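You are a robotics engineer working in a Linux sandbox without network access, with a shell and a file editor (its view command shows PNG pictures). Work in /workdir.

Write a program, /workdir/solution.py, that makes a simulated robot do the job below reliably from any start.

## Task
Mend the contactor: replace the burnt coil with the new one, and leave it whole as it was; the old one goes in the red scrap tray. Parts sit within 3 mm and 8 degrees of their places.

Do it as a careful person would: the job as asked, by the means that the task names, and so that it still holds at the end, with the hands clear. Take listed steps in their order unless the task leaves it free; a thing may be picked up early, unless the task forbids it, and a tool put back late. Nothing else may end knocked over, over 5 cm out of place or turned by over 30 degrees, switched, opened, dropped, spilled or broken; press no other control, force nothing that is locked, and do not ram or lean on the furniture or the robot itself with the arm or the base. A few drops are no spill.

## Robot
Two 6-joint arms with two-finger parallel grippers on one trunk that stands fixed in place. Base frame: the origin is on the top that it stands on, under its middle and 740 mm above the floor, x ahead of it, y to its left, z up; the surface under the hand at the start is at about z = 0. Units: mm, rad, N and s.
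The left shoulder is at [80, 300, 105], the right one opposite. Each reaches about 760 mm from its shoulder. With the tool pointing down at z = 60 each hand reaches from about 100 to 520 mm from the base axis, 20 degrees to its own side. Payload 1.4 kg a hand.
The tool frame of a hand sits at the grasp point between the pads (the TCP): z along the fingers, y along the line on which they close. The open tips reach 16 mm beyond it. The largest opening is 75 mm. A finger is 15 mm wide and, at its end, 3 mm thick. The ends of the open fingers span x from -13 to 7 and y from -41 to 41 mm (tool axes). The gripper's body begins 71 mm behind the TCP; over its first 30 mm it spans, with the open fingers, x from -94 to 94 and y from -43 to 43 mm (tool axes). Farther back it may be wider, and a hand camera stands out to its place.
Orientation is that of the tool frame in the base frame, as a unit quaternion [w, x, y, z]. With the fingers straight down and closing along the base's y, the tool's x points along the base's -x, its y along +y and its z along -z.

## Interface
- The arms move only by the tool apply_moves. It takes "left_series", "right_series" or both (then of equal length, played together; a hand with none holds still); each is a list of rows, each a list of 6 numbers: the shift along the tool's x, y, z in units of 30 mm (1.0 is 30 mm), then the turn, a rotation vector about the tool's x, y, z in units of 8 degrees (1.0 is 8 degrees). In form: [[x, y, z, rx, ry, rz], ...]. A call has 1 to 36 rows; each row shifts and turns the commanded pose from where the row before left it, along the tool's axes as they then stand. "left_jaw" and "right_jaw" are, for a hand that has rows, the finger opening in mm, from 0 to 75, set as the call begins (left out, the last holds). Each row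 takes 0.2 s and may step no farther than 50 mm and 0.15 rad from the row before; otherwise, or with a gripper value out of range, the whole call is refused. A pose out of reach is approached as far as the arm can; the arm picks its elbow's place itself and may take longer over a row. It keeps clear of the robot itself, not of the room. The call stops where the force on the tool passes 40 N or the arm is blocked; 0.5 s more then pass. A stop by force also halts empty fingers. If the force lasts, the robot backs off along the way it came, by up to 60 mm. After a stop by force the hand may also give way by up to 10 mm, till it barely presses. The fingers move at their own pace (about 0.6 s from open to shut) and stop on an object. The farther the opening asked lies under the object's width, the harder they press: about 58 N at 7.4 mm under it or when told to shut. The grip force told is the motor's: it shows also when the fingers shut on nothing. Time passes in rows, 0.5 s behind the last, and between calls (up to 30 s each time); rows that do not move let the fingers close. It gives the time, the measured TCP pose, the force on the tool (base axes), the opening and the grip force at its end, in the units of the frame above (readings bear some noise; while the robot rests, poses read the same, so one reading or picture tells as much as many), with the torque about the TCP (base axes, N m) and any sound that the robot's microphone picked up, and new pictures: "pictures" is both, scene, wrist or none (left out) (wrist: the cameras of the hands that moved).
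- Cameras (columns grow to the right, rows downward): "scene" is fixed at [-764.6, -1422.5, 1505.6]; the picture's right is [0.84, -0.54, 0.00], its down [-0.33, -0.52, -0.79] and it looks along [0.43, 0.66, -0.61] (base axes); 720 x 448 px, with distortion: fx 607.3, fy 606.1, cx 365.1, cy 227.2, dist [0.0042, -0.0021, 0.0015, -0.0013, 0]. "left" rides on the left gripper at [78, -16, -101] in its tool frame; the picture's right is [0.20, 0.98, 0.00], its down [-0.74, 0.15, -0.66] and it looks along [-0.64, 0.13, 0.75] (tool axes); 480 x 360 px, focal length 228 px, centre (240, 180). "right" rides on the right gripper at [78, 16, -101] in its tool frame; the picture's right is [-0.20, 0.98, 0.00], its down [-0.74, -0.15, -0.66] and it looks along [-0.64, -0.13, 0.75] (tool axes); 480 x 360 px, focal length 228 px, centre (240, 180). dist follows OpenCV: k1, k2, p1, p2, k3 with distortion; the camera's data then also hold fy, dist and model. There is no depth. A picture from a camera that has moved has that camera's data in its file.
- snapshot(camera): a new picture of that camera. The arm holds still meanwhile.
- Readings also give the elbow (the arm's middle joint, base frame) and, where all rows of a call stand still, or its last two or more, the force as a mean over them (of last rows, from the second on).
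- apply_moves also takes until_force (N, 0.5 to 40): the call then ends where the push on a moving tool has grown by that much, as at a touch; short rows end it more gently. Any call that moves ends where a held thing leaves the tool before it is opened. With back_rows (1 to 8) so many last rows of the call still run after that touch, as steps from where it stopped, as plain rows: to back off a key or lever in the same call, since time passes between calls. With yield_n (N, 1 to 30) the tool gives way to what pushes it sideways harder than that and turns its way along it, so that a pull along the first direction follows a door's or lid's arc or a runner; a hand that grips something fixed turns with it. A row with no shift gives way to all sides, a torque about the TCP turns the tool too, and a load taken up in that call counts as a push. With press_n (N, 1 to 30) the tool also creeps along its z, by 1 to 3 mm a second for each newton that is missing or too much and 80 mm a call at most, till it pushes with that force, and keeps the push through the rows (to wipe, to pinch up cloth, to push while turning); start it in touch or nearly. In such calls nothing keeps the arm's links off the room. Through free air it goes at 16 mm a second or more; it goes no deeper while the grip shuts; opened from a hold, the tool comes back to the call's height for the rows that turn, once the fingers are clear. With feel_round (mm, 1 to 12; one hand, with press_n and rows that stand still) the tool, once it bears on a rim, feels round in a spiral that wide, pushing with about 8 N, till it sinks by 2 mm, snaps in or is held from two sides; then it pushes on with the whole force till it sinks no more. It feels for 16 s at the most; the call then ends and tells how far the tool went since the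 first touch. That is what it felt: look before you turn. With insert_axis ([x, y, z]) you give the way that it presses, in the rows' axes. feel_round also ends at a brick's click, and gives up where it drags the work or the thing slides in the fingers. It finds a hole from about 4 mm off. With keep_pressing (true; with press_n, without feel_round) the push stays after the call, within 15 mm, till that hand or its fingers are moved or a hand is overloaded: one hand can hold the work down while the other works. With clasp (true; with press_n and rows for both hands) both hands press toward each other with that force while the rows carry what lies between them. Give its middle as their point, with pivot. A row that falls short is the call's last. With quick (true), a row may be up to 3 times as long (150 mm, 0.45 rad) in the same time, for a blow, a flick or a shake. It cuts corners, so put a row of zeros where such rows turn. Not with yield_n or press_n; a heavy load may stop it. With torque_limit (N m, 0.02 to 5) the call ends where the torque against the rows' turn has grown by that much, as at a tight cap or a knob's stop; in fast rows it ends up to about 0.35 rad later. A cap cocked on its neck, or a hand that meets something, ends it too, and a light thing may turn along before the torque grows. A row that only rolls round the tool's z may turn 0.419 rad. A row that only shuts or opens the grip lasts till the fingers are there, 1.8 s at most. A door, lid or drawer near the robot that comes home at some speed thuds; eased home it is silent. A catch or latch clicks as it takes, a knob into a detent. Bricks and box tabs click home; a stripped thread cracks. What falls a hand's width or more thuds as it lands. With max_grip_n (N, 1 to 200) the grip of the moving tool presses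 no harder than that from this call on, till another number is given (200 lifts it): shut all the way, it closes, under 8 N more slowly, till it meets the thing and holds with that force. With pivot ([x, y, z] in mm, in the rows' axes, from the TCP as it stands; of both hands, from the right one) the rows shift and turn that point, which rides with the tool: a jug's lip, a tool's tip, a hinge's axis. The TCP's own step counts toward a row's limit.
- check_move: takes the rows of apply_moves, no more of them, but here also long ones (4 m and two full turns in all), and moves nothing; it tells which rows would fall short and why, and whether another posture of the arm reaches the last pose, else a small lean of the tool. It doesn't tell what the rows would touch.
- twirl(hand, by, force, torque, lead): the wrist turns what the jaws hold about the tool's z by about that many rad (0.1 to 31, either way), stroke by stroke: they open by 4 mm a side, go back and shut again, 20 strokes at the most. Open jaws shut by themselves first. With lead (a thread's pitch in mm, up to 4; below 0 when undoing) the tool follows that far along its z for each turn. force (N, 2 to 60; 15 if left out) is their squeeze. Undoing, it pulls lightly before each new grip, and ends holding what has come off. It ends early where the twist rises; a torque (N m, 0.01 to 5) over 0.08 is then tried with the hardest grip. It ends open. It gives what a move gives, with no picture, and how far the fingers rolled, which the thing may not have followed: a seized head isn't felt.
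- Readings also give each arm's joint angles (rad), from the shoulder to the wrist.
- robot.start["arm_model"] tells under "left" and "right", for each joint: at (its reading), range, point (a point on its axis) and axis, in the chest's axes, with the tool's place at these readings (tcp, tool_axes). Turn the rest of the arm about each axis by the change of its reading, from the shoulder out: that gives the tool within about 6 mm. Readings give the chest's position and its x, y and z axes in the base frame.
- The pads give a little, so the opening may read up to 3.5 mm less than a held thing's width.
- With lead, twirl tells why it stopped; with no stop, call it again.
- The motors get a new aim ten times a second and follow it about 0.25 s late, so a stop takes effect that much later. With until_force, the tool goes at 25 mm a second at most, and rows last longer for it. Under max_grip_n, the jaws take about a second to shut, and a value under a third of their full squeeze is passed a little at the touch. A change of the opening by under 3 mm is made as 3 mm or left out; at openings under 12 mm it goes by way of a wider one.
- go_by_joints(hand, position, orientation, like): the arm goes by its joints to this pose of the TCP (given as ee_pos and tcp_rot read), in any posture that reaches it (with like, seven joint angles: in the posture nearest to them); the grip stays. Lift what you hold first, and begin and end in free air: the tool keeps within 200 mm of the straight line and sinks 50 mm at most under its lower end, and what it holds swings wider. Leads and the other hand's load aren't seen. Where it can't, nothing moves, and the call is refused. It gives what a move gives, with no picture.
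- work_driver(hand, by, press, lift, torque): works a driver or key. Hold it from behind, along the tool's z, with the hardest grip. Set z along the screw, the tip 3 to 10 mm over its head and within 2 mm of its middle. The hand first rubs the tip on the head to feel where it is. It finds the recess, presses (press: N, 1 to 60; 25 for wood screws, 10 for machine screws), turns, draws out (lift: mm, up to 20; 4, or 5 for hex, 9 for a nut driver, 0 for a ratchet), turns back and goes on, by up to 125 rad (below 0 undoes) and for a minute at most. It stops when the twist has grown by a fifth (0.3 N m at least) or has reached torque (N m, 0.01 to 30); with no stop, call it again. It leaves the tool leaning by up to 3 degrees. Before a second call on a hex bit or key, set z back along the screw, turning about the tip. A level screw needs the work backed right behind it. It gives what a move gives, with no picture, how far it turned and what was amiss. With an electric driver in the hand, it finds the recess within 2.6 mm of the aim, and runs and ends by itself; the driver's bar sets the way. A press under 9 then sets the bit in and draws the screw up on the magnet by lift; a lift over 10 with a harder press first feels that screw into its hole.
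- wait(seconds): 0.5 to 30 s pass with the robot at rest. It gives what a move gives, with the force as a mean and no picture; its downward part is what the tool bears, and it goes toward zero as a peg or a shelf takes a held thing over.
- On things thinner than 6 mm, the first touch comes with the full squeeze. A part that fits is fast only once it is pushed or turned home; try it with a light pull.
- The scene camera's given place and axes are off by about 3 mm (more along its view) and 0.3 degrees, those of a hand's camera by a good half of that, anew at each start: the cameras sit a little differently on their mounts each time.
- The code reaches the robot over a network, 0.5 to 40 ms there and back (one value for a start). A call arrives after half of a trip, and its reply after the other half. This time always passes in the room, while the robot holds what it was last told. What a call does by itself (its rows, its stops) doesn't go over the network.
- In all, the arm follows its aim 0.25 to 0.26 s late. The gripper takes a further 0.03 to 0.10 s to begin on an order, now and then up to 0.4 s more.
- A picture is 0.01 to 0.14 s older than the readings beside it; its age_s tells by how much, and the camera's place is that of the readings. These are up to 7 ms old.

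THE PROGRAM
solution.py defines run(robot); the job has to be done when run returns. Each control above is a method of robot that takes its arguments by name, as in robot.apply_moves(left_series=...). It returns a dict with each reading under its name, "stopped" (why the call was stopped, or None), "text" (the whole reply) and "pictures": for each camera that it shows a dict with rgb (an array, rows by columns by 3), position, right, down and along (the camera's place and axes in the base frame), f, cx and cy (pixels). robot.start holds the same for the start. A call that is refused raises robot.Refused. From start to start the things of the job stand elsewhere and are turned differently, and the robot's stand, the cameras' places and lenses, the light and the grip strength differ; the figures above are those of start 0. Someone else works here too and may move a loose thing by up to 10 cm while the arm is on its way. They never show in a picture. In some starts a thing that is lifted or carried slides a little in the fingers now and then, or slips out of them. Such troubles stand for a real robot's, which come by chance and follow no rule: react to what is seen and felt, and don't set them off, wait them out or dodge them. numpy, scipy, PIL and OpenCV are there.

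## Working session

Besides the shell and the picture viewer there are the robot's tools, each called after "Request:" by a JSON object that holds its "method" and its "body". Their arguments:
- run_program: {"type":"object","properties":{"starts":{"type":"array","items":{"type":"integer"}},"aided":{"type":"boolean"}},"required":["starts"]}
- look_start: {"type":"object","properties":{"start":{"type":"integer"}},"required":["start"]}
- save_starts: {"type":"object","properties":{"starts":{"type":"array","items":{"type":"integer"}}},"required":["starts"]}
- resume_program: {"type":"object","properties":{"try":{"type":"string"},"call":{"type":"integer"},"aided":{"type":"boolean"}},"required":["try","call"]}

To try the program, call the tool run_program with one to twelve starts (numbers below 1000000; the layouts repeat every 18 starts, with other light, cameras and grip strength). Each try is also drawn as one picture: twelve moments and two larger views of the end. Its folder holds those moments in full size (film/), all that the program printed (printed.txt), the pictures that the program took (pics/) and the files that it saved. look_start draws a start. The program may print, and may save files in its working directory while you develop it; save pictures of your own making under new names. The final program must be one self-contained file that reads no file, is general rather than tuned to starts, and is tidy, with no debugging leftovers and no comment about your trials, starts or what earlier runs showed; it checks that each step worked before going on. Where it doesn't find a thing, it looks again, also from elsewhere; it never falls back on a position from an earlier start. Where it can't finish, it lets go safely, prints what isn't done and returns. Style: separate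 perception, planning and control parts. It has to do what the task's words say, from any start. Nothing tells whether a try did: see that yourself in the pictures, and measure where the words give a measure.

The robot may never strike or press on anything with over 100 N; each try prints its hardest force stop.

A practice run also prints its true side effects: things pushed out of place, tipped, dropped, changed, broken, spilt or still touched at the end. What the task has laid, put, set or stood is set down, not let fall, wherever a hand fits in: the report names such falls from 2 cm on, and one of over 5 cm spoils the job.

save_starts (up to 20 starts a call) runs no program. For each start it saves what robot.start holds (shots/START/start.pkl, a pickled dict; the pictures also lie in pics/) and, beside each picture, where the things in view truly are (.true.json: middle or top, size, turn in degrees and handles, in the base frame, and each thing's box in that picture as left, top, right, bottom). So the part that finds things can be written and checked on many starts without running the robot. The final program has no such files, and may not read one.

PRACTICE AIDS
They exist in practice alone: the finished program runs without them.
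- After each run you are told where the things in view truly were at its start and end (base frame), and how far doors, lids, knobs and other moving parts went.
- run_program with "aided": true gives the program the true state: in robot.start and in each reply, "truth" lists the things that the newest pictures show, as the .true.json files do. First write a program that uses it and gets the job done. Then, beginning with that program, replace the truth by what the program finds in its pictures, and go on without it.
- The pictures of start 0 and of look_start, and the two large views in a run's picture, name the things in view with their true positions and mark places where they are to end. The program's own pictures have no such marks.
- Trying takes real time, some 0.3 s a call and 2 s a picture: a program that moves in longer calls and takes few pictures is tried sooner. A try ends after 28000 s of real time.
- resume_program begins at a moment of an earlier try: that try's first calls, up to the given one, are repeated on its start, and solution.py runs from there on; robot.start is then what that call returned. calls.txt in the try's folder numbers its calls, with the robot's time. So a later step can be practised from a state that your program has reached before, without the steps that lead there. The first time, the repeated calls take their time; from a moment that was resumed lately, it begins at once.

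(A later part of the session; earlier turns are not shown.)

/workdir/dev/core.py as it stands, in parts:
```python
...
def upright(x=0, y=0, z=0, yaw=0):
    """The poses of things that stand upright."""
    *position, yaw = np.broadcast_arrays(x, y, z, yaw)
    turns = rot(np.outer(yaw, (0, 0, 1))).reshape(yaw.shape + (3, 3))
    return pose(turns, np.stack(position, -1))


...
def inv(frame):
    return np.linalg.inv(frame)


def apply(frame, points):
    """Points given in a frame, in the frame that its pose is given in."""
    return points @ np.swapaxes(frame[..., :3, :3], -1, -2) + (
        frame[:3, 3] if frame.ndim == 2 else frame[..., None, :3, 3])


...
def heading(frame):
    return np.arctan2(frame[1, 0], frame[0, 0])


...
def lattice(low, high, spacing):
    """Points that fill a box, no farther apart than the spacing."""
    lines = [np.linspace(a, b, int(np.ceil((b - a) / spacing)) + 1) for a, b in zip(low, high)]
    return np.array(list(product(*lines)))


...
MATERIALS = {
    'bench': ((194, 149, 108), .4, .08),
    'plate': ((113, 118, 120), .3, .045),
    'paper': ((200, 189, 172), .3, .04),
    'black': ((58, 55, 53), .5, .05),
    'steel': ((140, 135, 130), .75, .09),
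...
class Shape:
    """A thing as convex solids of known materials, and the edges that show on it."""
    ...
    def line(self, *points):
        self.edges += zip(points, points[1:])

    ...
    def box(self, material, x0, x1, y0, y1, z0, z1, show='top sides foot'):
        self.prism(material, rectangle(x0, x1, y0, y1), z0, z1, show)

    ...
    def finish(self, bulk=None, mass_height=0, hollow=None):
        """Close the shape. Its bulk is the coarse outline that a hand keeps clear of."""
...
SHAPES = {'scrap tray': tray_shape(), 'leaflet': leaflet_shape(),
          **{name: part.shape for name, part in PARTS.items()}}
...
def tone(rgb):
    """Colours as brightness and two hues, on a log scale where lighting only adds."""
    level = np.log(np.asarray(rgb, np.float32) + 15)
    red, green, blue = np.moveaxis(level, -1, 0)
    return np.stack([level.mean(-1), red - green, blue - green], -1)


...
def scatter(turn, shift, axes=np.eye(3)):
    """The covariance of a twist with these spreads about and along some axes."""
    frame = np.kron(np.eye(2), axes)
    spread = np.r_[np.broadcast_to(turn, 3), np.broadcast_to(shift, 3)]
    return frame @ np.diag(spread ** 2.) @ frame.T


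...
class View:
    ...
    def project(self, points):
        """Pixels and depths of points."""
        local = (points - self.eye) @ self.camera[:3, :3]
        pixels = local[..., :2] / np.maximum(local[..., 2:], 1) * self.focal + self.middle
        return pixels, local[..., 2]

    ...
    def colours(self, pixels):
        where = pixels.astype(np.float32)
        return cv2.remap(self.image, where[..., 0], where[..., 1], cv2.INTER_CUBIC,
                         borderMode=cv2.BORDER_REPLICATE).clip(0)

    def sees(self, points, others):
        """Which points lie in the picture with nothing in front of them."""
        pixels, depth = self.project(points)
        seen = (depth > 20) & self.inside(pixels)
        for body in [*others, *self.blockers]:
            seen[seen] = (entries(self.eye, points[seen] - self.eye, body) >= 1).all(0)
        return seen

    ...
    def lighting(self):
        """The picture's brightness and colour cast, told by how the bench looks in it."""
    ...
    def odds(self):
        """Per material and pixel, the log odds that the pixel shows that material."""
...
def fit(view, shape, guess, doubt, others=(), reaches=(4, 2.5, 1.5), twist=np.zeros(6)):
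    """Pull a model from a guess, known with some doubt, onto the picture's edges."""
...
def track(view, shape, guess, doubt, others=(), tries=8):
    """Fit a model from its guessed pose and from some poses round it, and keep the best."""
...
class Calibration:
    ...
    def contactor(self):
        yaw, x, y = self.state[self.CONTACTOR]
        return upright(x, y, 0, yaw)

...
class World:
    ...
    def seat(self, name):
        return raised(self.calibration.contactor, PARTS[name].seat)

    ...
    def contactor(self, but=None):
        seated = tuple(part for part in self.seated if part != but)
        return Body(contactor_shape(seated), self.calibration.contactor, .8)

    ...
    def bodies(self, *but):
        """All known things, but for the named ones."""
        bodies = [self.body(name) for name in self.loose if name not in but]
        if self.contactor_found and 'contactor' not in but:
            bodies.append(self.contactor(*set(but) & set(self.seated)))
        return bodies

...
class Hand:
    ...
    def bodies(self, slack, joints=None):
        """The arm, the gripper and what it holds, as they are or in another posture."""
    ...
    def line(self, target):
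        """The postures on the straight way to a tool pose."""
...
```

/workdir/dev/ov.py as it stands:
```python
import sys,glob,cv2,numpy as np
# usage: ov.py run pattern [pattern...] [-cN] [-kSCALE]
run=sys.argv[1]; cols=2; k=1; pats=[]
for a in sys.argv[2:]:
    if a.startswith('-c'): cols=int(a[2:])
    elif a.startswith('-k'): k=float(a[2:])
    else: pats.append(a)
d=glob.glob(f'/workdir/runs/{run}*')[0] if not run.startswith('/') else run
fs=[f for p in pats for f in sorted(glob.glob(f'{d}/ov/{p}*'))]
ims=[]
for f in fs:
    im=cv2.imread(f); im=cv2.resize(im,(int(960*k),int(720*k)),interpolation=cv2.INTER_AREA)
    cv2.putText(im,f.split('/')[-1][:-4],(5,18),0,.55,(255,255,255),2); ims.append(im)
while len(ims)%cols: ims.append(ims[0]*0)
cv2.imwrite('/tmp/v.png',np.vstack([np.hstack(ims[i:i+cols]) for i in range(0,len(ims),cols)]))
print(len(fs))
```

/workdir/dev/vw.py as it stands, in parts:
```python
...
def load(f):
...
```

View /tmp/v.png

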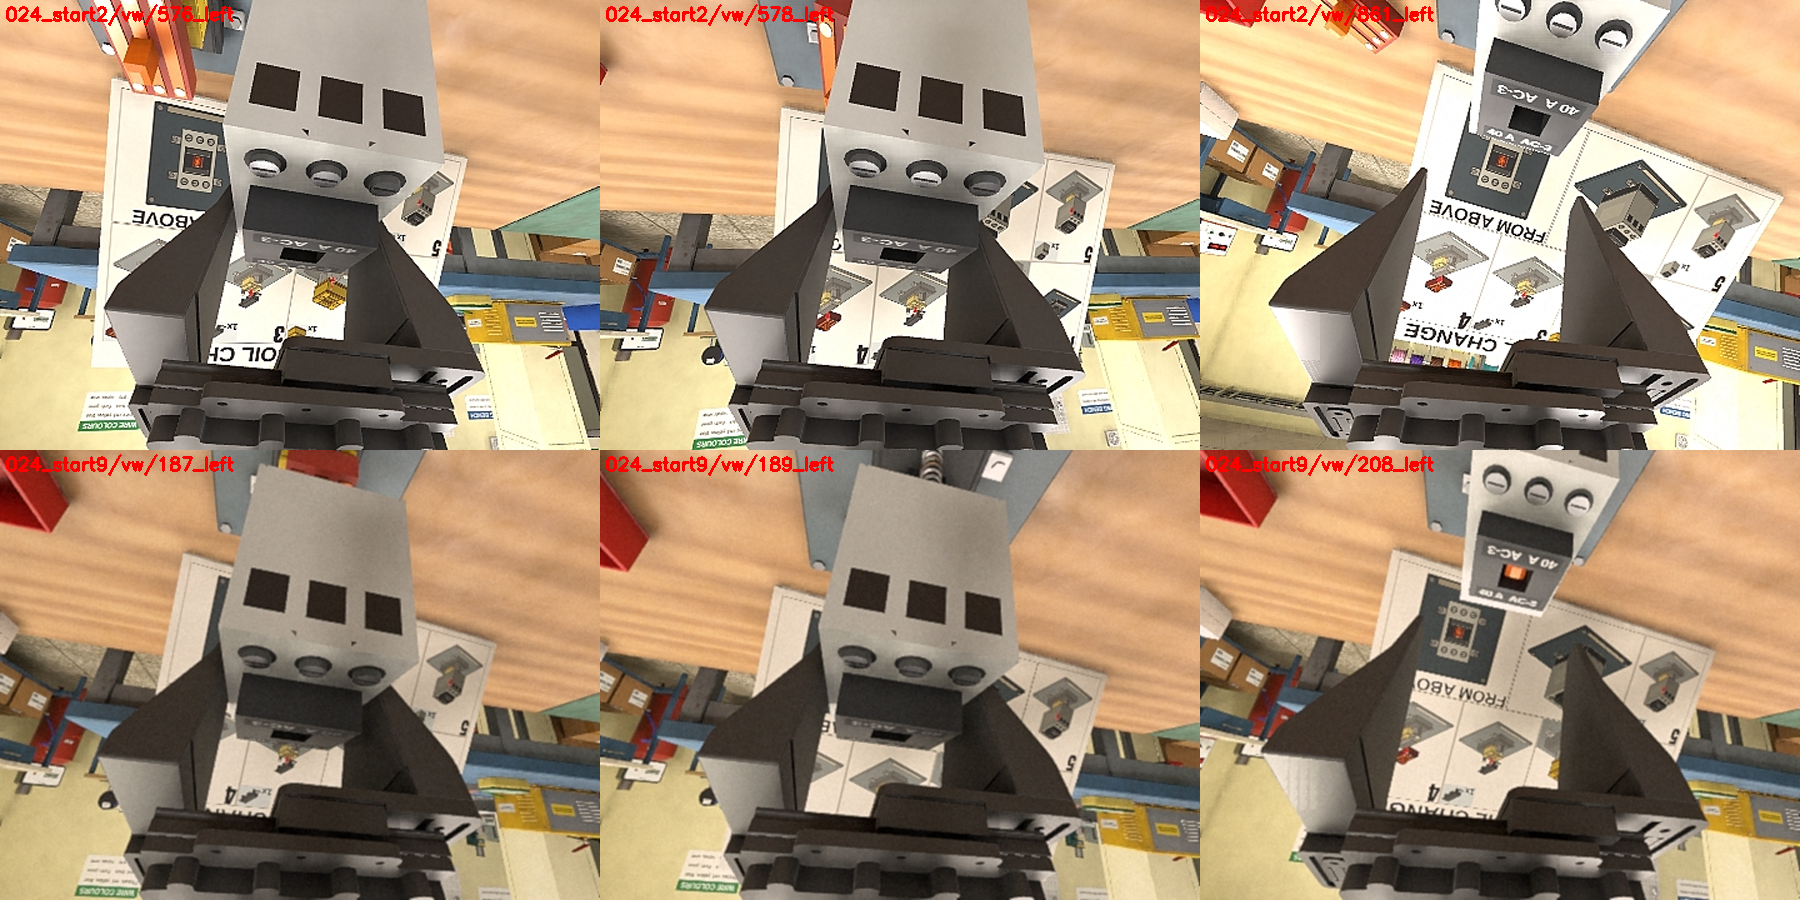

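```bash
cd /workdir && dev/ar 024_start2 1 7 12 170; echo ------; dev/ar 024_start11 1 6 3 170; echo -----; dev/ar 024_start11 2 6 3 170; echo ----; grep TROUBLE runs/024_start14/log.txt
```

```text
[ 91] move right 4r d=[0. 0. 0.] {'right_jaw': 36.0} -> [362.1 88.2 52.9] F[-0.8 -0.9 0.5] w45.1 g48.6 
[ 92] move right 7r d=[-13.69 -1.82 -21.31] -> [363.1 86.2 72.3] F[-1.5 -1.3 -2.5] w45.1 g48.5 
[ 93] move right 7r d=[ -9.78 -1.65 -22.25] -> [360.4 86. 99.6] F[-1.6 -2.4 -2.3] w45.1 g48.5 
[ 93] > put_down scrap tray right
[ 94] move right 23r d=[ 129.58 -182.62 -6.77] -> [ 375.2 -179.3 85.8] F[ 2.7 0.1 -0.9] w45.1 g48.7 
[ 95] held burnt coil True q 0.51 n 199 change [ 0.24 0.05 -0.05] [1.48 0.03 1.51] rel [ 20.13 -275.74 65.33] [ 0.04 0.3 89. ] ERR [-0.8 3.3 -3.6] yaw 1.0
[ 95] locate scrap tray standing r25 merit 4.1 score 1.23 q 0.56 n 186 [ 383.48 -166.58 7.04] yaw 91.3 tilt 1.2 up [ 0.01 -0.02 1. ] ERR [ -0.3 -10.1 7. ] yaw -0.3 0.6s
[ 95] locate scrap tray standing r159 merit 3.3 score 1.22 q 0.39 n 215 [ 395.89 -199.83 0.04] yaw -178.3 tilt 0.0 up [-0. -0. 1.] ERR [ 11.5 -43.4 0. ] yaw 0.1 0.6s
[ 96] move right 19r d=[ 1.98 11.72 -10.15] -> [ 372.3 -186.6 94.1] F[ 2. 0.6 -1.5] w45.1 g48.2 
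[ 97] held burnt coil True q 0.46 n 205 change [ 0.08 0.1 -0.01] [-0.51 -0.36 0.14] rel [ 16.71 -280.49 75.89] [ 0.69 0.33 -0.18] ERR [-0.2 -0.7 -4. ] yaw 0.8
[ 97] locate scrap tray standing r25 merit 5.7 score 1.00 q 0.94 n 147 [ 381.19 -157.79 -5.14] yaw -178.5 tilt 0.9 up [0.02 0. 1. ] ERR [-1.7 -0.9 -5.1] yaw -0.2 0.4s
[ 97] locate scrap tray standing r159 merit 5.7 score 1.08 q 0.93 n 146 [ 381.42 -157.79 -5.17] yaw 1.5 tilt 1.0 up [-0.02 -0.01 1. ] ERR [-1.5 -0.9 -5.2] yaw -0.1 0.5s
[ 97] TROUBLE Trouble('the right arm does not reach there')
[ 97] > recover
[ 98] move left 4r d=[-4.2 2.27 -1.41] -> [218.7 402.4 189.7] F[-0.2 -0.6 0.5] w37.5 g0.1 
[ 99] move right 4r d=[ 1.46 -0.15 0.13] -> [ 371.5 -187.4 93.6] F[-0.6 -0.3 -1.7] w45.1 g48.2 
[ 99] > unload right
[100] held burnt coil True q 0.46 n 205 change [-0.04 -0.01 0.02] [ 0.01 -0.04 0. ] rel [ 16.13 -281.51 74.86] [ 0.77 0.56 -0.28] ERR [ 0.3 -1.7 -5.1] yaw 0.7
[100] unloadings [] 2 plans 2.8s
[100] plan cost 8.4 right w45 grip-tilt 30 bench target [325.35 -37.45 0. ] yaw 30.0 tilt 0.0
[100] plan cost 8.8 right w45 grip-tilt 30 bench target [ 235.35 -187.45 0. ] yaw -30.0 tilt 0.0
[101] > put_down bench right
[102] move right 15r d=[ 32.87 142.96 34.64] -> [322.7 -59.9 47.2] F[-0.1 -0.8 -0.5] w45.1 g47.9 
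[103] held burnt coil True q 0.45 n 198 change [-0. -0.09 0.07] [-0.29 0.61 0.16] rel [ -37. -151.55 30.85] [ 0.14 0.13 28.67] ERR [ 0. 0.4 -0.1] yaw 0.7
[103] > check_spot burnt coil
[103] bare True 0/900 of 1320
[104] move right 9r d=[10.35 0.68 26.26] uf6 -> [324.3 -58.9 19.5] F[ 0. 0.3 -0.6] w45.1 g48.6 
[105] move right 4r d=[1.83 0.26 3.55] -> [325.7 -57.3 16. ] F[ 0.1 -0.3 0.3] w45.1 g48.6 
[106] move right 4r d=[1.83 0.26 3.55] -> [326.8 -55.9 15.9] F[0.2 0.5 2.1] w45.1 g48.2 
[107] move right 4r d=[1.83 0.26 3.55] -> [329. -53.8 15.6] F[-0.1 -0.6 4.2] w45.1 g48.0 
[108] move right 6r d=[-14.22 1.34 -9.07] -> [329.5 -53.7 15.7] F[ 0.2 1.5 -1. ] w45.1 g47.7 
[109] move right 4r d=[ 0. 0. -0.] {'right_jaw': 64.0} -> [329.6 -53.9 15.9] F[ 0.4 -0.9 -1. ] w64.2 g0.1 
------
[ 88] move right 14r d=[ 7.14 -3.02 49.62] uf6 -> [ 196.9 -189.2 52.4] F[-0.7 -0.7 1.5] w63.7 g0.1 
[ 90] move right 4r d=[-0. -0. -0.] {'right_jaw': 36.0} -> [ 196.8 -189.7 51.9] F[-0.4 0. 0.2] w45.1 g47.9 
[ 91] move right 7r d=[ -5.19 3.06 -30.04] -> [ 196.6 -190.1 75.2] F[ 0.8 -0.5 -2. ] w45.1 g48.6 
[ 92] move right 7r d=[ -2.59 2.2 -23.83] -> [ 196.3 -189.1 99.3] F[-0.4 0.1 -1.6] w45.1 g48.1 
[ 92] > put_down scrap tray right
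[ 93] move right 26r d=[-258.32 -212.08 36.04] -> [ 217.1 -483. 86.2] F[-1.1 1.9 -1.5] w45.1 g47.9 
[ 94] held burnt coil True q 0.57 n 212 change [-0.04 -0.04 -0.06] [ 0.29 0.11 -0.2 ] rel [ 19.3 -271.57 64.96] [ -0.7 -0.08 -90.6 ] ERR [-0.6 -1.4 1. ] yaw -0.6
[ 94] locate scrap tray standing r25 merit 4.1 score 0.89 q 0.59 n 294 [ 201.16 -476.33 -2.31] yaw -1.1 tilt 1.0 up [-0.01 -0.01 1. ] ERR [-1.7 -2.1 -2.3] yaw -0.2 0.6s
[ 94] locate scrap tray standing r159 merit 4.2 score 1.13 q 0.61 n 149 [ 215.85 -463.04 -0.86] yaw 89.1 tilt 0.1 up [0. 0. 1.] ERR [12.6 11.1 -0.9] yaw 0.0 0.6s
[ 94] TROUBLE Trouble('the right arm does not reach there')
[ 94] > recover
[ 95] move left 4r d=[-2.24 2.07 -0.37] -> [209.6 408.7 189. ] F[ 0.5 -0.2 0. ] w74.9 g0.1 
[ 96] move right 4r d=[ 3.65 -2.92 0.34] -> [ 216.6 -483.5 86.3] F[-0.2 0.6 -0.7] w45.1 g48.2 
[ 96] > unload right
[ 97] held burnt coil True q 0.55 n 214 change [-0.01 0.02 0.01] [-0.25 0.01 -0.01] rel [ 18.52 -271.92 64.98] [ -0.61 -0.08 -90.64] ERR [-1.4 -0.8 1.1] yaw -0.6
[ 97] unloadings [] 2 plans 2.9s
[ 97] plan cost 6.9 right w45 grip-tilt 5 bench target [ 67.59 -503.64 0. ] yaw -60.0 tilt 0.0
[ 97] plan cost 8.8 right w45 grip-tilt 5 bench target [127.59 96.36 0. ] yaw 90.0 tilt 0.0
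-----
[140] move right 4r d=[-10.86 -1.63 -1.22] -> [ 76.2 -518.1 75.9] F[ 0.6 1.1 -1.2] w63.7 g0.0 
[141] move right 15r d=[26.76 0.61 50.69] uf6 -> [ 73.4 -517.5 24.9] F[0.1 2.4 4. ] w63.7 g0.1 
[142] refine burnt coil q 0.52 n 247 rel [-0.96 0.05 -0.1 ] [-0.12 0.21 0.36] ERR [-1. -3.5 4. ] yaw 0.5
[143] move right 4r d=[0. 0. 0.] {'right_jaw': 36.0} -> [ 72.7 -517.8 24.5] F[ 0.1 -0.2 1. ] w45.1 g48.4 
[144] move right 6r d=[-18.47 0.51 -35.56] -> [ 75.7 -516.1 54.9] F[-0.3 0.1 -1.1] w45.1 g48.2 
[144] > put_down scrap tray right
[145] move right 17r d=[-105.44 130.28 13.1 ] -> [ 228. -464.8 80.8] F[-0.2 0.6 -1.4] w45.1 g47.9 
[146] held burnt coil True q 0.40 n 207 change [-0.23 -0.39 0.09] [-1.36 -0.07 -2.56] rel [ 29.74 -257.59 58.64] [ 0.19 0.46 -0.06] ERR [ 0.9 -2.6 2.7] yaw -0.1
[146] locate scrap tray standing r25 merit 5.4 score 1.17 q 0.81 n 202 [ 192.12 -475.35 -1.42] yaw -0.7 tilt 0.1 up [0. 0. 1.] ERR [-10.8 -1.6 -1.4] yaw 0.3 0.5s
[146] locate scrap tray standing r159 merit 5.5 score 1.15 q 0.85 n 184 [ 199.93 -477.56 -1.37] yaw -1.0 tilt 0.2 up [0. 0. 1.] ERR [-3. -3.7 -1.4] yaw -0.1 0.5s
[146] TROUBLE Trouble('the right arm does not reach there')
[146] > recover
[147] move left 4r d=[-0.11 -0.05 0.04] -> [209.7 408.6 189.1] F[-0.3 0.2 -0.7] w74.9 g0.1 
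[148] move right 4r d=[-0.52 -1.41 -3.15] -> [ 227.5 -465.5 81.1] F[ 0.5 0.4 -1.4] w45.1 g47.8 
[148] > unload right
[149] held burnt coil True q 0.40 n 207 change [ 0.1 0.21 -0.04] [-0.09 -0.05 0.12] rel [ 29.17 -258.56 59.02] [ 0.21 0.63 -0.22] ERR [ 0.3 -3.6 3.1] yaw -0.2
[149] unloadings [] 2 plans 0.0s
[149] plan cost 6.7 right w45 grip-tilt 15 bench target [ 277.49 -353.65 0. ] yaw 0.0 tilt 0.0
[149] plan cost 8.8 right w45 grip-tilt 15 bench target [ 67.49 -503.65 0. ] yaw -150.0 tilt 0.0
----
[ 29 t  68.0]          TROUBLE Trouble('the cover slipped out of the fingers')
[ 43 t  96.6]          TROUBLE Trouble('the contact carrier does not show where it should')
```

```bash
cd /workdir && cat > dev/t2.py <<'EOF'
import pickle,glob,sys,numpy as np
import core as c
for run in sorted(glob.glob('/workdir/runs/02[134]*')):
    last={}
    for f in sorted(glob.glob(run+'/vw/*.pkl')):
        try: d=pickle.load(open(f,'rb'))
        except Exception as e: break
        held=[h[2] for h in d['hands'].values()]
        for k,t in d['truth'].items():
            if k in('red scrap tray','parts box','contactor leaflet') or (k=='new coil' and 'gone' not in last):
                if k=='new coil' and 'new coil' in held: last['gone']=1; continue
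                p=np.r_[t['centre'],t['yaw']]
                if k in last and np.abs(p-last[k])[:3].max()>4: print(run[-12:],f[-14:],k,last[k],p)
                last[k]=p
EOF
cd dev; python t2.py; python ov.py 024_start2 095_loc 097_loc_scrap_tray_25 -c3 -k.6; cp /tmp/v.png /tmp/v1.png;  python ov.py 024_start11 094_loc 146_loc_scrap_tray_25 -c3 -k.6; python -c "
import cv2,numpy as np
cv2.imwrite('/tmp/v.png',np.vstack([cv2.imread('/tmp/v1.png'),cv2.imread('/tmp/v.png')]))"; ./ar 024_start14 2 16 8 170
```

```text
/024_start14 /138_right.pkl new coil [ 55. -72.  15. 133.] [   5. -113.   15.  134.]
3
3
[ 27] move right 6r d=[ -3.32 0.43 -15.12] -> [282.4 -70.3 156.3] F[-1.2 -0.7 -3.4] w57.4 g56.1 
[ 28] move right 6r d=[ -6.05 0.75 -21.14] -> [282.8 -71. 177.6] F[-1.2 -1.4 -4.6] w57.4 g56.0 
[ 28] > put_down bench right
[ 29] move right 25r d=[ 124.16 -269.65 62.67] -> [ 322. -337.3 89.8] F[-0.1 0.4 1.9] w48.1 g0.0 STOP stopped in row 25 (right hand): the held thing left the tool; the co
[ 29] TROUBLE Trouble('the cover slipped out of the fingers')
[ 29] > recover
[ 30] move left 4r d=[ 1.07 0.2 -1.73] -> [210.8 406.5 186.6] F[-0.3 0.6 0.2] w75.1 g0.0 
[ 31] move right 4r d=[-3.88 -0.4 -2.52] -> [ 322.2 -337.1 90. ] F[-0.6 -0.2 -0.8] w48.1 g0.1 
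[ 32] move right 9r d=[-21.6 0.92 -69.31] -> [ 323.4 -337.1 164.6] F[-0.3 -0.3 0.7] w48.1 g0.1 
[ 32] > hunt cover
[ 32] > look_round 0
[ 34] move right 15r d=[34.4 5.13 7.79] -> [ 297.9 -322.3 154.6] F[ 0.3 -0.7 0.9] w48.1 g0.1 
[ 37] move right 18r d=[-25.58 -29.93 -2.05] -> [ 311.7 -360. 154.5] F[-0.3 0.3 -1. ] w48.1 g0.0 
[ 39] locate cover fallen r259 merit 6.5 score 3.90 q 0.69 n 645 [ 315.18 -342.89 -1.03] yaw -179.9 tilt 1.4 up [0.01 0.02 1. ] ERR [-6.8 0.5 -1. ] yaw 0.3 6.6s
[ 39] > choose contact carrier bench
[ 39] transfers ['contact carrier', 'bench'] 4 plans 0.1s
[ 39] plan cost 3.4 right w36 grip-tilt 15 bench target [196.84 46.63 0. ] yaw 60.0 tilt 0.0
[ 39] plan cost 4.0 right w36 grip-tilt 15 bench target [ 346.84 -223.37 0. ] yaw 0.0 tilt 0.0
[ 41] move right 4r d=[-0. 0. 0.] {'right_jaw': 54.0} -> [ 311.7 -359.9 154.5] F[-0.7 0.1 0.3] w54.0 g0.1 
[ 42] move right 15r d=[-138.25 264.1 29.28] -> [282.2 -71.6 148.1] F[1.4 0.4 0.9] w54.0 g0.0 
[ 43] sits contact carrier False q 0.21 n 314 rel [-1.53 -1.17 -0.58] [-0.2 1.03 1.2 ] ERR [-1.9 18. 0.7] yaw 1.2
[ 43] TROUBLE Trouble('the contact carrier does not show where it should')
[ 43] > recover
[ 44] move left 4r d=[-0.39 -0.17 -0.12] -> [210.1 406.5 187. ] F[ 0.2 0.4 -1.1] w75.1 g0.0 
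[ 45] move right 4r d=[-0.48 -0.84 -1.11] -> [282.4 -71.8 148.1] F[ 0.6 0.6 -0.4] w54.0 g0.2 
[ 45] > hunt contact carrier
[ 45] > look_round 0
[ 47] move right 14r d=[ 84.37 -75.95 -49.24] -> [ 330.8 -190.4 162.2] F[ 1.2 -0.2 -0.1] w54.0 g0.2 
[ 49] move right 21r d=[ 210.76 1.61 -132.45] -> [ 213.9 -401. 184.4] F[ 0.1 -0.8 1.5] w54.0 g0.0 
[ 51] move left 22r d=[ -75. -396.83 52.06] -> [177.3 2.7 159.4] F[ 0.4 -0.1 1.2] w75.1 g0.0 
```

View /tmp/v.png

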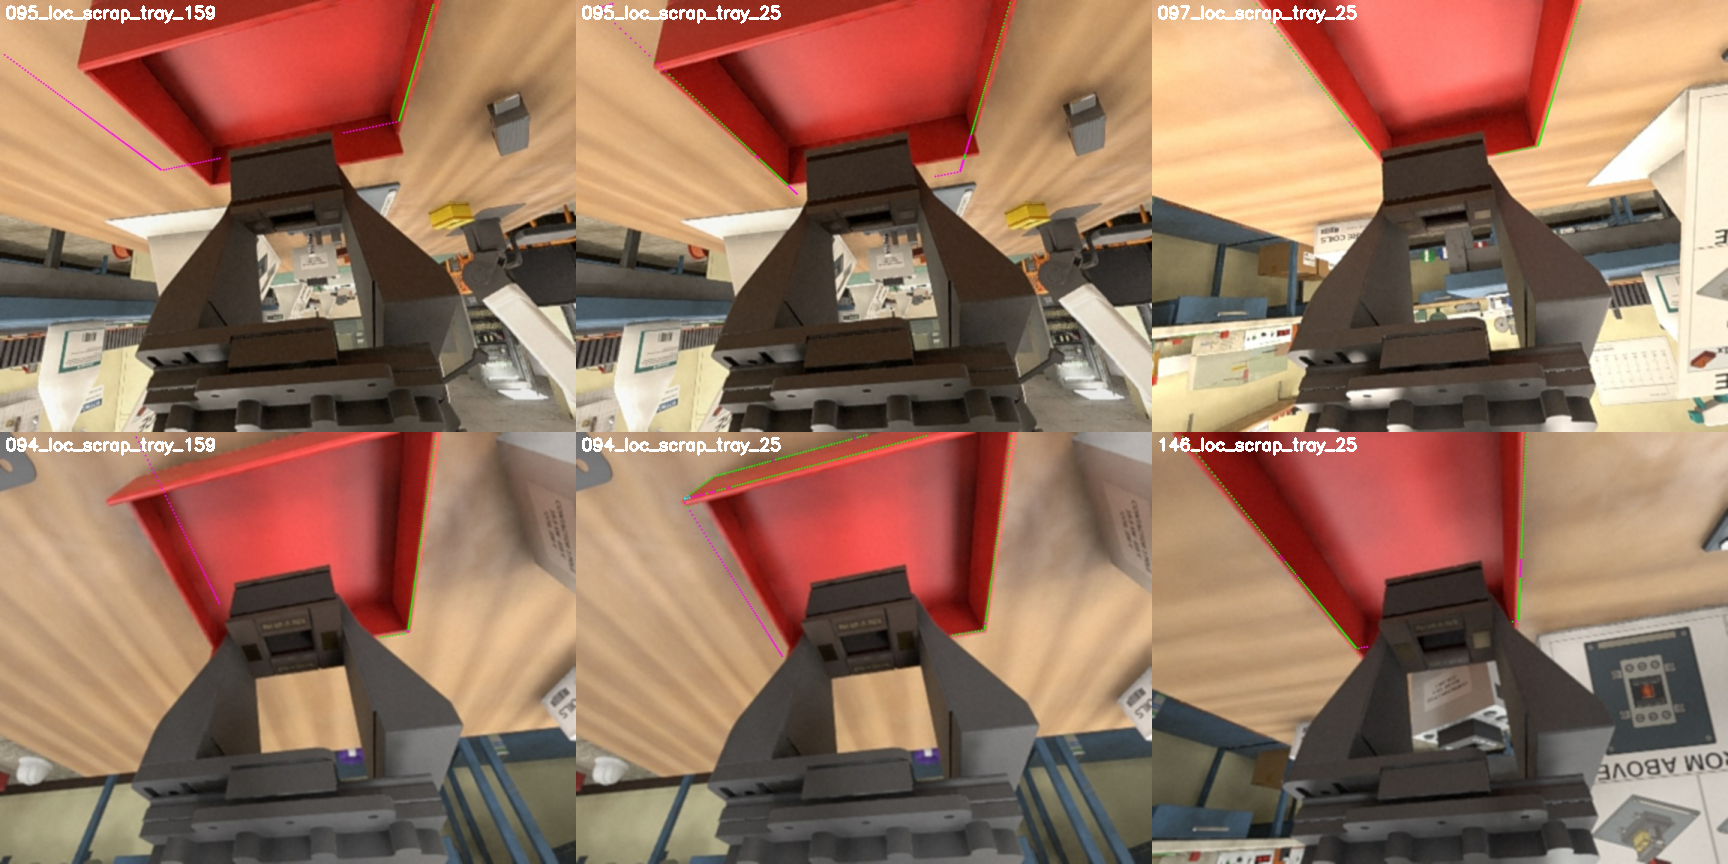

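```bash
cd /workdir && cat > dev/t2.py <<'EOF'
import pickle,glob,sys,numpy as np,cv2
import core as c, vw
ims=[]
for f in sorted(glob.glob('/workdir/runs/024*/vw/*t.pkl')):
    d=pickle.load(open(f,'rb'))
    w=d['world']
    if 'scrap tray' not in w.loose: continue
    cam=d['camera']; T=w.loose['scrap tray']
    loc=c.apply(c.inv(cam),c.apply(T,c.SHAPES['scrap tray'].corners)); px=loc[:,:2]/loc[:,2:]*228+(240,180)
    if loc[:,2].min()>30 and (px>3).all() and (px<(477,250)).all() and np.ptp(px[:,0])>110:
        im=cv2.imdecode(d['pic']['png'],1)[:,:,::-1]
        lo=np.maximum(px.min(0)-10,0).astype(int); hi=(px.max(0)+10).astype(int)
        im=im[lo[1]:hi[1],lo[0]:hi[0]]; k=min(600/im.shape[1],450/im.shape[0]); im=cv2.resize(im,None,fx=k,fy=k,interpolation=cv2.INTER_CUBIC)
        o=np.zeros((452,602,3),np.uint8); o[:im.shape[0],:im.shape[1]]=im; cv2.putText(o,f[14:-4],(5,20),0,.6,(255,255,255),2); ims.append((np.ptp(px[:,0]),f,o))
ims.sort(key=lambda x:-x[0]); print(len(ims),[f for _,f,_ in ims[:9]])
ims=[o for _,_,o in ims[:9]]
cv2.imwrite('/tmp/v.png',np.vstack([np.hstack(ims[i:i+3]) for i in range(0,len(ims)-2,3)]))
EOF
cd dev; python t2.py
```

```text
14 ['/workdir/runs/024_start8/vw/048_right.pkl', '/workdir/runs/024_start8/vw/149_right.pkl', '/workdir/runs/024_start8/vw/056_right.pkl', '/workdir/runs/024_start14/vw/234_right.pkl', '/workdir/runs/024_start14/vw/077_right.pkl', '/workdir/runs/024_start1/vw/170_right.pkl', '/workdir/runs/024_start14/vw/202_right.pkl', '/workdir/runs/024_start1/vw/057_left.pkl', '/workdir/runs/024_start14/vw/231_right.pkl']
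```

View /tmp/v.png

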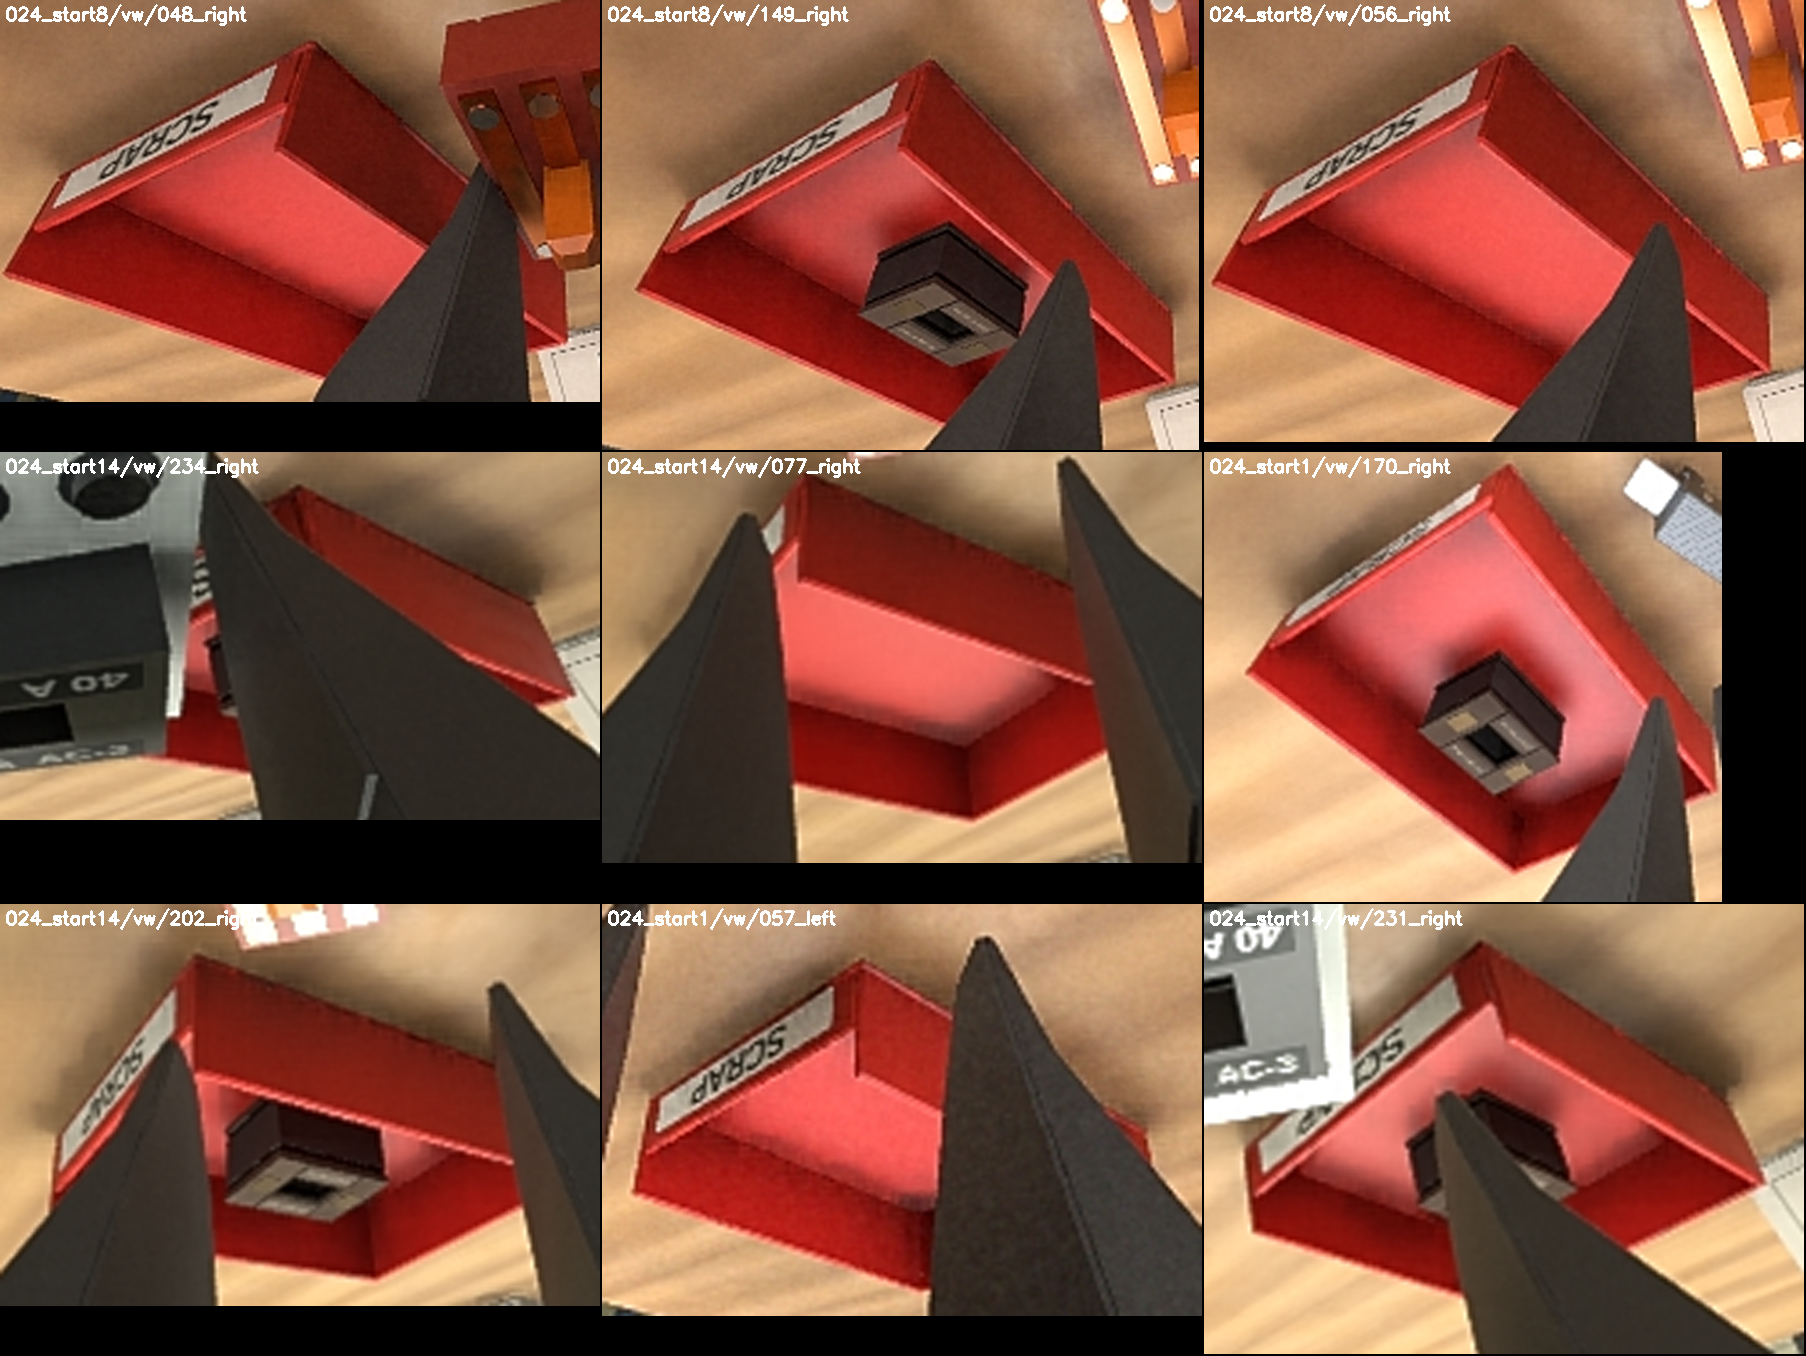

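```bash
cd /workdir/dev && cat ed.py && cat > t2.py <<'EOF'
import pickle,glob,sys,numpy as np,cv2
import core as c, vw
from core import *
def tray(front=24,L=75,W=60,H=40,ly=48,lz0=4,lz1=20,wall=2):
    shape = Shape()
    shape.box('tray', -L, L, -W, W, 0, 3, 'foot')
    shape.box('tray', L-wall, L, -W, W, 3, H, '')
    shape.box('tray', -L, -L+wall, -W, W, 3, front, '')
    shape.box('paper', -L-.05, -L+1, -ly, ly, lz0, lz1, '')
    shape.line((-L-.05,-ly,lz0),(-L-.05,ly,lz0),(-L-.05,ly,lz1),(-L-.05,-ly,lz1),(-L-.05,-ly,lz0))
    for side in (-1, 1):
        shape.box('tray', -L, L, side * (W-wall), side * W, 3, H, '')
        shape.line((-L, side * W, 0), (-L, side * W, H), (L, side * W, H), (L, side * W, 0))
    shape.line((L, -W, H), (L, W, H))
    shape.line((-L, -W, front), (-L, W, front))
    return shape.finish(shape.solids[1:])
fs=['024_start8/vw/048_right', '024_start8/vw/056_right', '024_start14/vw/077_right', '024_start1/vw/170_right', '024_start14/vw/202_right', '024_start1/vw/057_left','024_start2/vw/095_right','024_start11/vw/094_right']
V=[vw.load(f'/workdir/runs/{f}.pkl') for f in fs]
C=[pickle.load(open(f'/workdir/runs/{f}.pkl','rb'))['C'] for f in fs]
G=[]
sh=tray()
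for (v,w,h,t),Ct in zip(V,C):
    tt=t['red scrap tray']; T=w.calibration.contactor@inv(Ct)@upright(*tt['centre'][:2],0,heading(Ct))
    m=track(v,sh,T,scatter(.02,6),w.bodies('scrap tray')); G.append(m.pose); print(round(m.quality,2),round(m.support))
def score(**k):
    sh=tray(**k); ms=[fit(v,sh,T,scatter(.02,4),w.bodies('scrap tray')) for (v,w,h,t),T in zip(V,G)]
    return np.mean([m.quality for m in ms])
p=dict(front=24,ly=48,lz0=4,lz1=20,H=40,L=75)
for it in range(2):
  for k in p:
    r={x:score(**{**p,k:x}) for x in p[k]+np.arange(-3,3.1,1)/(1+it)}
    p[k]=max(r,key=r.get); print(k,p[k],np.round(list(r.values()),3))
EOF
export OMP_NUM_THREADS=1 OPENBLAS_NUM_THREADS=1; python t2.py
```

```text
G,P,L,C,J=['/workdir/src/'+n for n in ('1_geometry.py','2_perception.py','3_planning.py','4_control.py','5_job.py')]
H='/workdir/dev/hooks.py'
def sub(p,a,b,n=1):
    s=open(p).read(); assert s.count(a)>=1,(p,a); assert n!=1 or s.count(a)==1,(p,a,s.count(a)); open(p,'w').write(s.replace(a,b))
def span(p,a,b,new):
    s=open(p).read(); assert s.count(a)==1,(a,s.count(a)); i=s.index(a); j=s.index(b,i+1) if b else len(s); open(p,'w').write(s[:i]+new+s[j:])
0.75 325
0.66 292
0.69 122
0.72 181
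0.69 147
0.74 137
0.59 248
0.76 290
front 23.0 [0.724 0.723 0.729 0.722 0.714 0.725 0.726]
ly 50.0 [0.71  0.713 0.718 0.729 0.732 0.733 0.732]
lz0 3.0 [0.722 0.727 0.734 0.733 0.719 0.697 0.686]
lz1 20.0 [0.707 0.722 0.732 0.734 0.724 0.708 0.701]
H 40.0 [0.708 0.724 0.725 0.734 0.728 0.704 0.681]
L 75.0 [0.685 0.722 0.729 0.734 0.724 0.715 0.688]
front 23.5 [0.731 0.728 0.728 0.734 0.737 0.732 0.729]
ly 50.0 [0.729 0.732 0.736 0.737 0.735 0.735 0.733]
lz0 3.0 [0.729 0.731 0.731 0.737 0.734 0.734 0.733]
lz1 19.5 [0.727 0.734 0.738 0.737 0.734 0.728 0.72 ]
H 40.0 [0.735 0.731 0.732 0.738 0.733 0.73  0.717]
L 75.0 [0.731 0.732 0.737 0.738 0.73  0.73  0.722]
```

```bash
cd /workdir/dev && cat > t3.py <<'EOF'
import pickle,glob,sys,numpy as np,cv2
import core as c, vw
from core import *
for run in sorted(glob.glob('/workdir/runs/02[34]*')):
    fs=sorted(glob.glob(run+'/ov/*seated_cover*')); out=[]
    for f in fs:
        g=glob.glob(f"{run}/vw/{f.split('/')[-1][:3]}_*")[0]
        v,w,h,t=vw.load(g)
        pts=apply(w.seat('cover'),lattice((-10,-10,88),(10,10,88),1))
        px=v.project(pts[v.sees(pts,[])])[0]
        tn=tone(v.colours(px[None]))[0]-v.lighting()
        col,row=px.round().astype(int).T
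        od=v.odds[:,row,col]
        out.append(f"n{len(px)} red {(tn[:,1]-tn[:,2]>.45).mean():.2f} od {(od[list(MATERIALS).index('copper')]>od[list(MATERIALS).index('black')]+1.6).mean():.2f}")
    print(run[-11:],out)
EOF
export OMP_NUM_THREADS=1 OPENBLAS_NUM_THREADS=1; python t3.py
```

```text
/023_start0 ['n441 red 0.36 od 0.32', 'n441 red 0.33 od 0.31']
023_start10 ['n441 red 0.36 od 0.35', 'n441 red 0.34 od 0.33']
023_start13 ['n441 red 0.38 od 0.39', 'n441 red 0.37 od 0.35']
023_start14 ['n441 red 0.38 od 0.39', 'n441 red 0.32 od 0.32']
023_start15 ['n441 red 0.41 od 0.36', 'n441 red 0.39 od 0.34']
023_start17 ['n441 red 0.37 od 0.37', 'n441 red 0.31 od 0.33']
/023_start3 ['n441 red 0.32 od 0.33', 'n441 red 0.29 od 0.28']
/023_start4 ['n441 red 0.31 od 0.24']
/023_start5 ['n441 red 0.39 od 0.37', 'n441 red 0.33 od 0.33']
/023_start6 ['n441 red 0.34 od 0.36', 'n441 red 0.33 od 0.32']
/023_start7 ['n441 red 0.43 od 0.36']
/023_start8 ['n441 red 0.37 od 0.38', 'n441 red 0.29 od 0.30']
/024_start1 ['n441 red 0.36 od 0.34', 'n441 red 0.30 od 0.29']
024_start11 ['n441 red 0.40 od 0.39', 'n441 red 0.36 od 0.34']
024_start12 ['n441 red 0.42 od 0.40', 'n441 red 0.35 od 0.34']
024_start13 ['n441 red 0.38 od 0.39', 'n441 red 0.37 od 0.32']
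024_start14 ['n441 red 0.39 od 0.41', 'n441 red 0.37 od 0.37']
024_start16 ['n441 red 0.41 od 0.42', 'n441 red 0.36 od 0.36']
/024_start2 ['n441 red 0.40 od 0.36', 'n441 red 0.00 od 0.00']
/024_start3 ['n441 red 0.33 od 0.33', 'n441 red 0.29 od 0.29']
/024_start4 ['n441 red 0.31 od 0.25', 'n441 red 0.24 od 0.19']
/024_start7 ['n441 red 0.31 od 0.29', 'n441 red 0.29 od 0.28']
/024_start8 ['n441 red 0.39 od 0.39', 'n441 red 0.34 od 0.33']
/024_start9 ['n441 red 0.36 od 0.38', 'n441 red 0.33 od 0.31']
```

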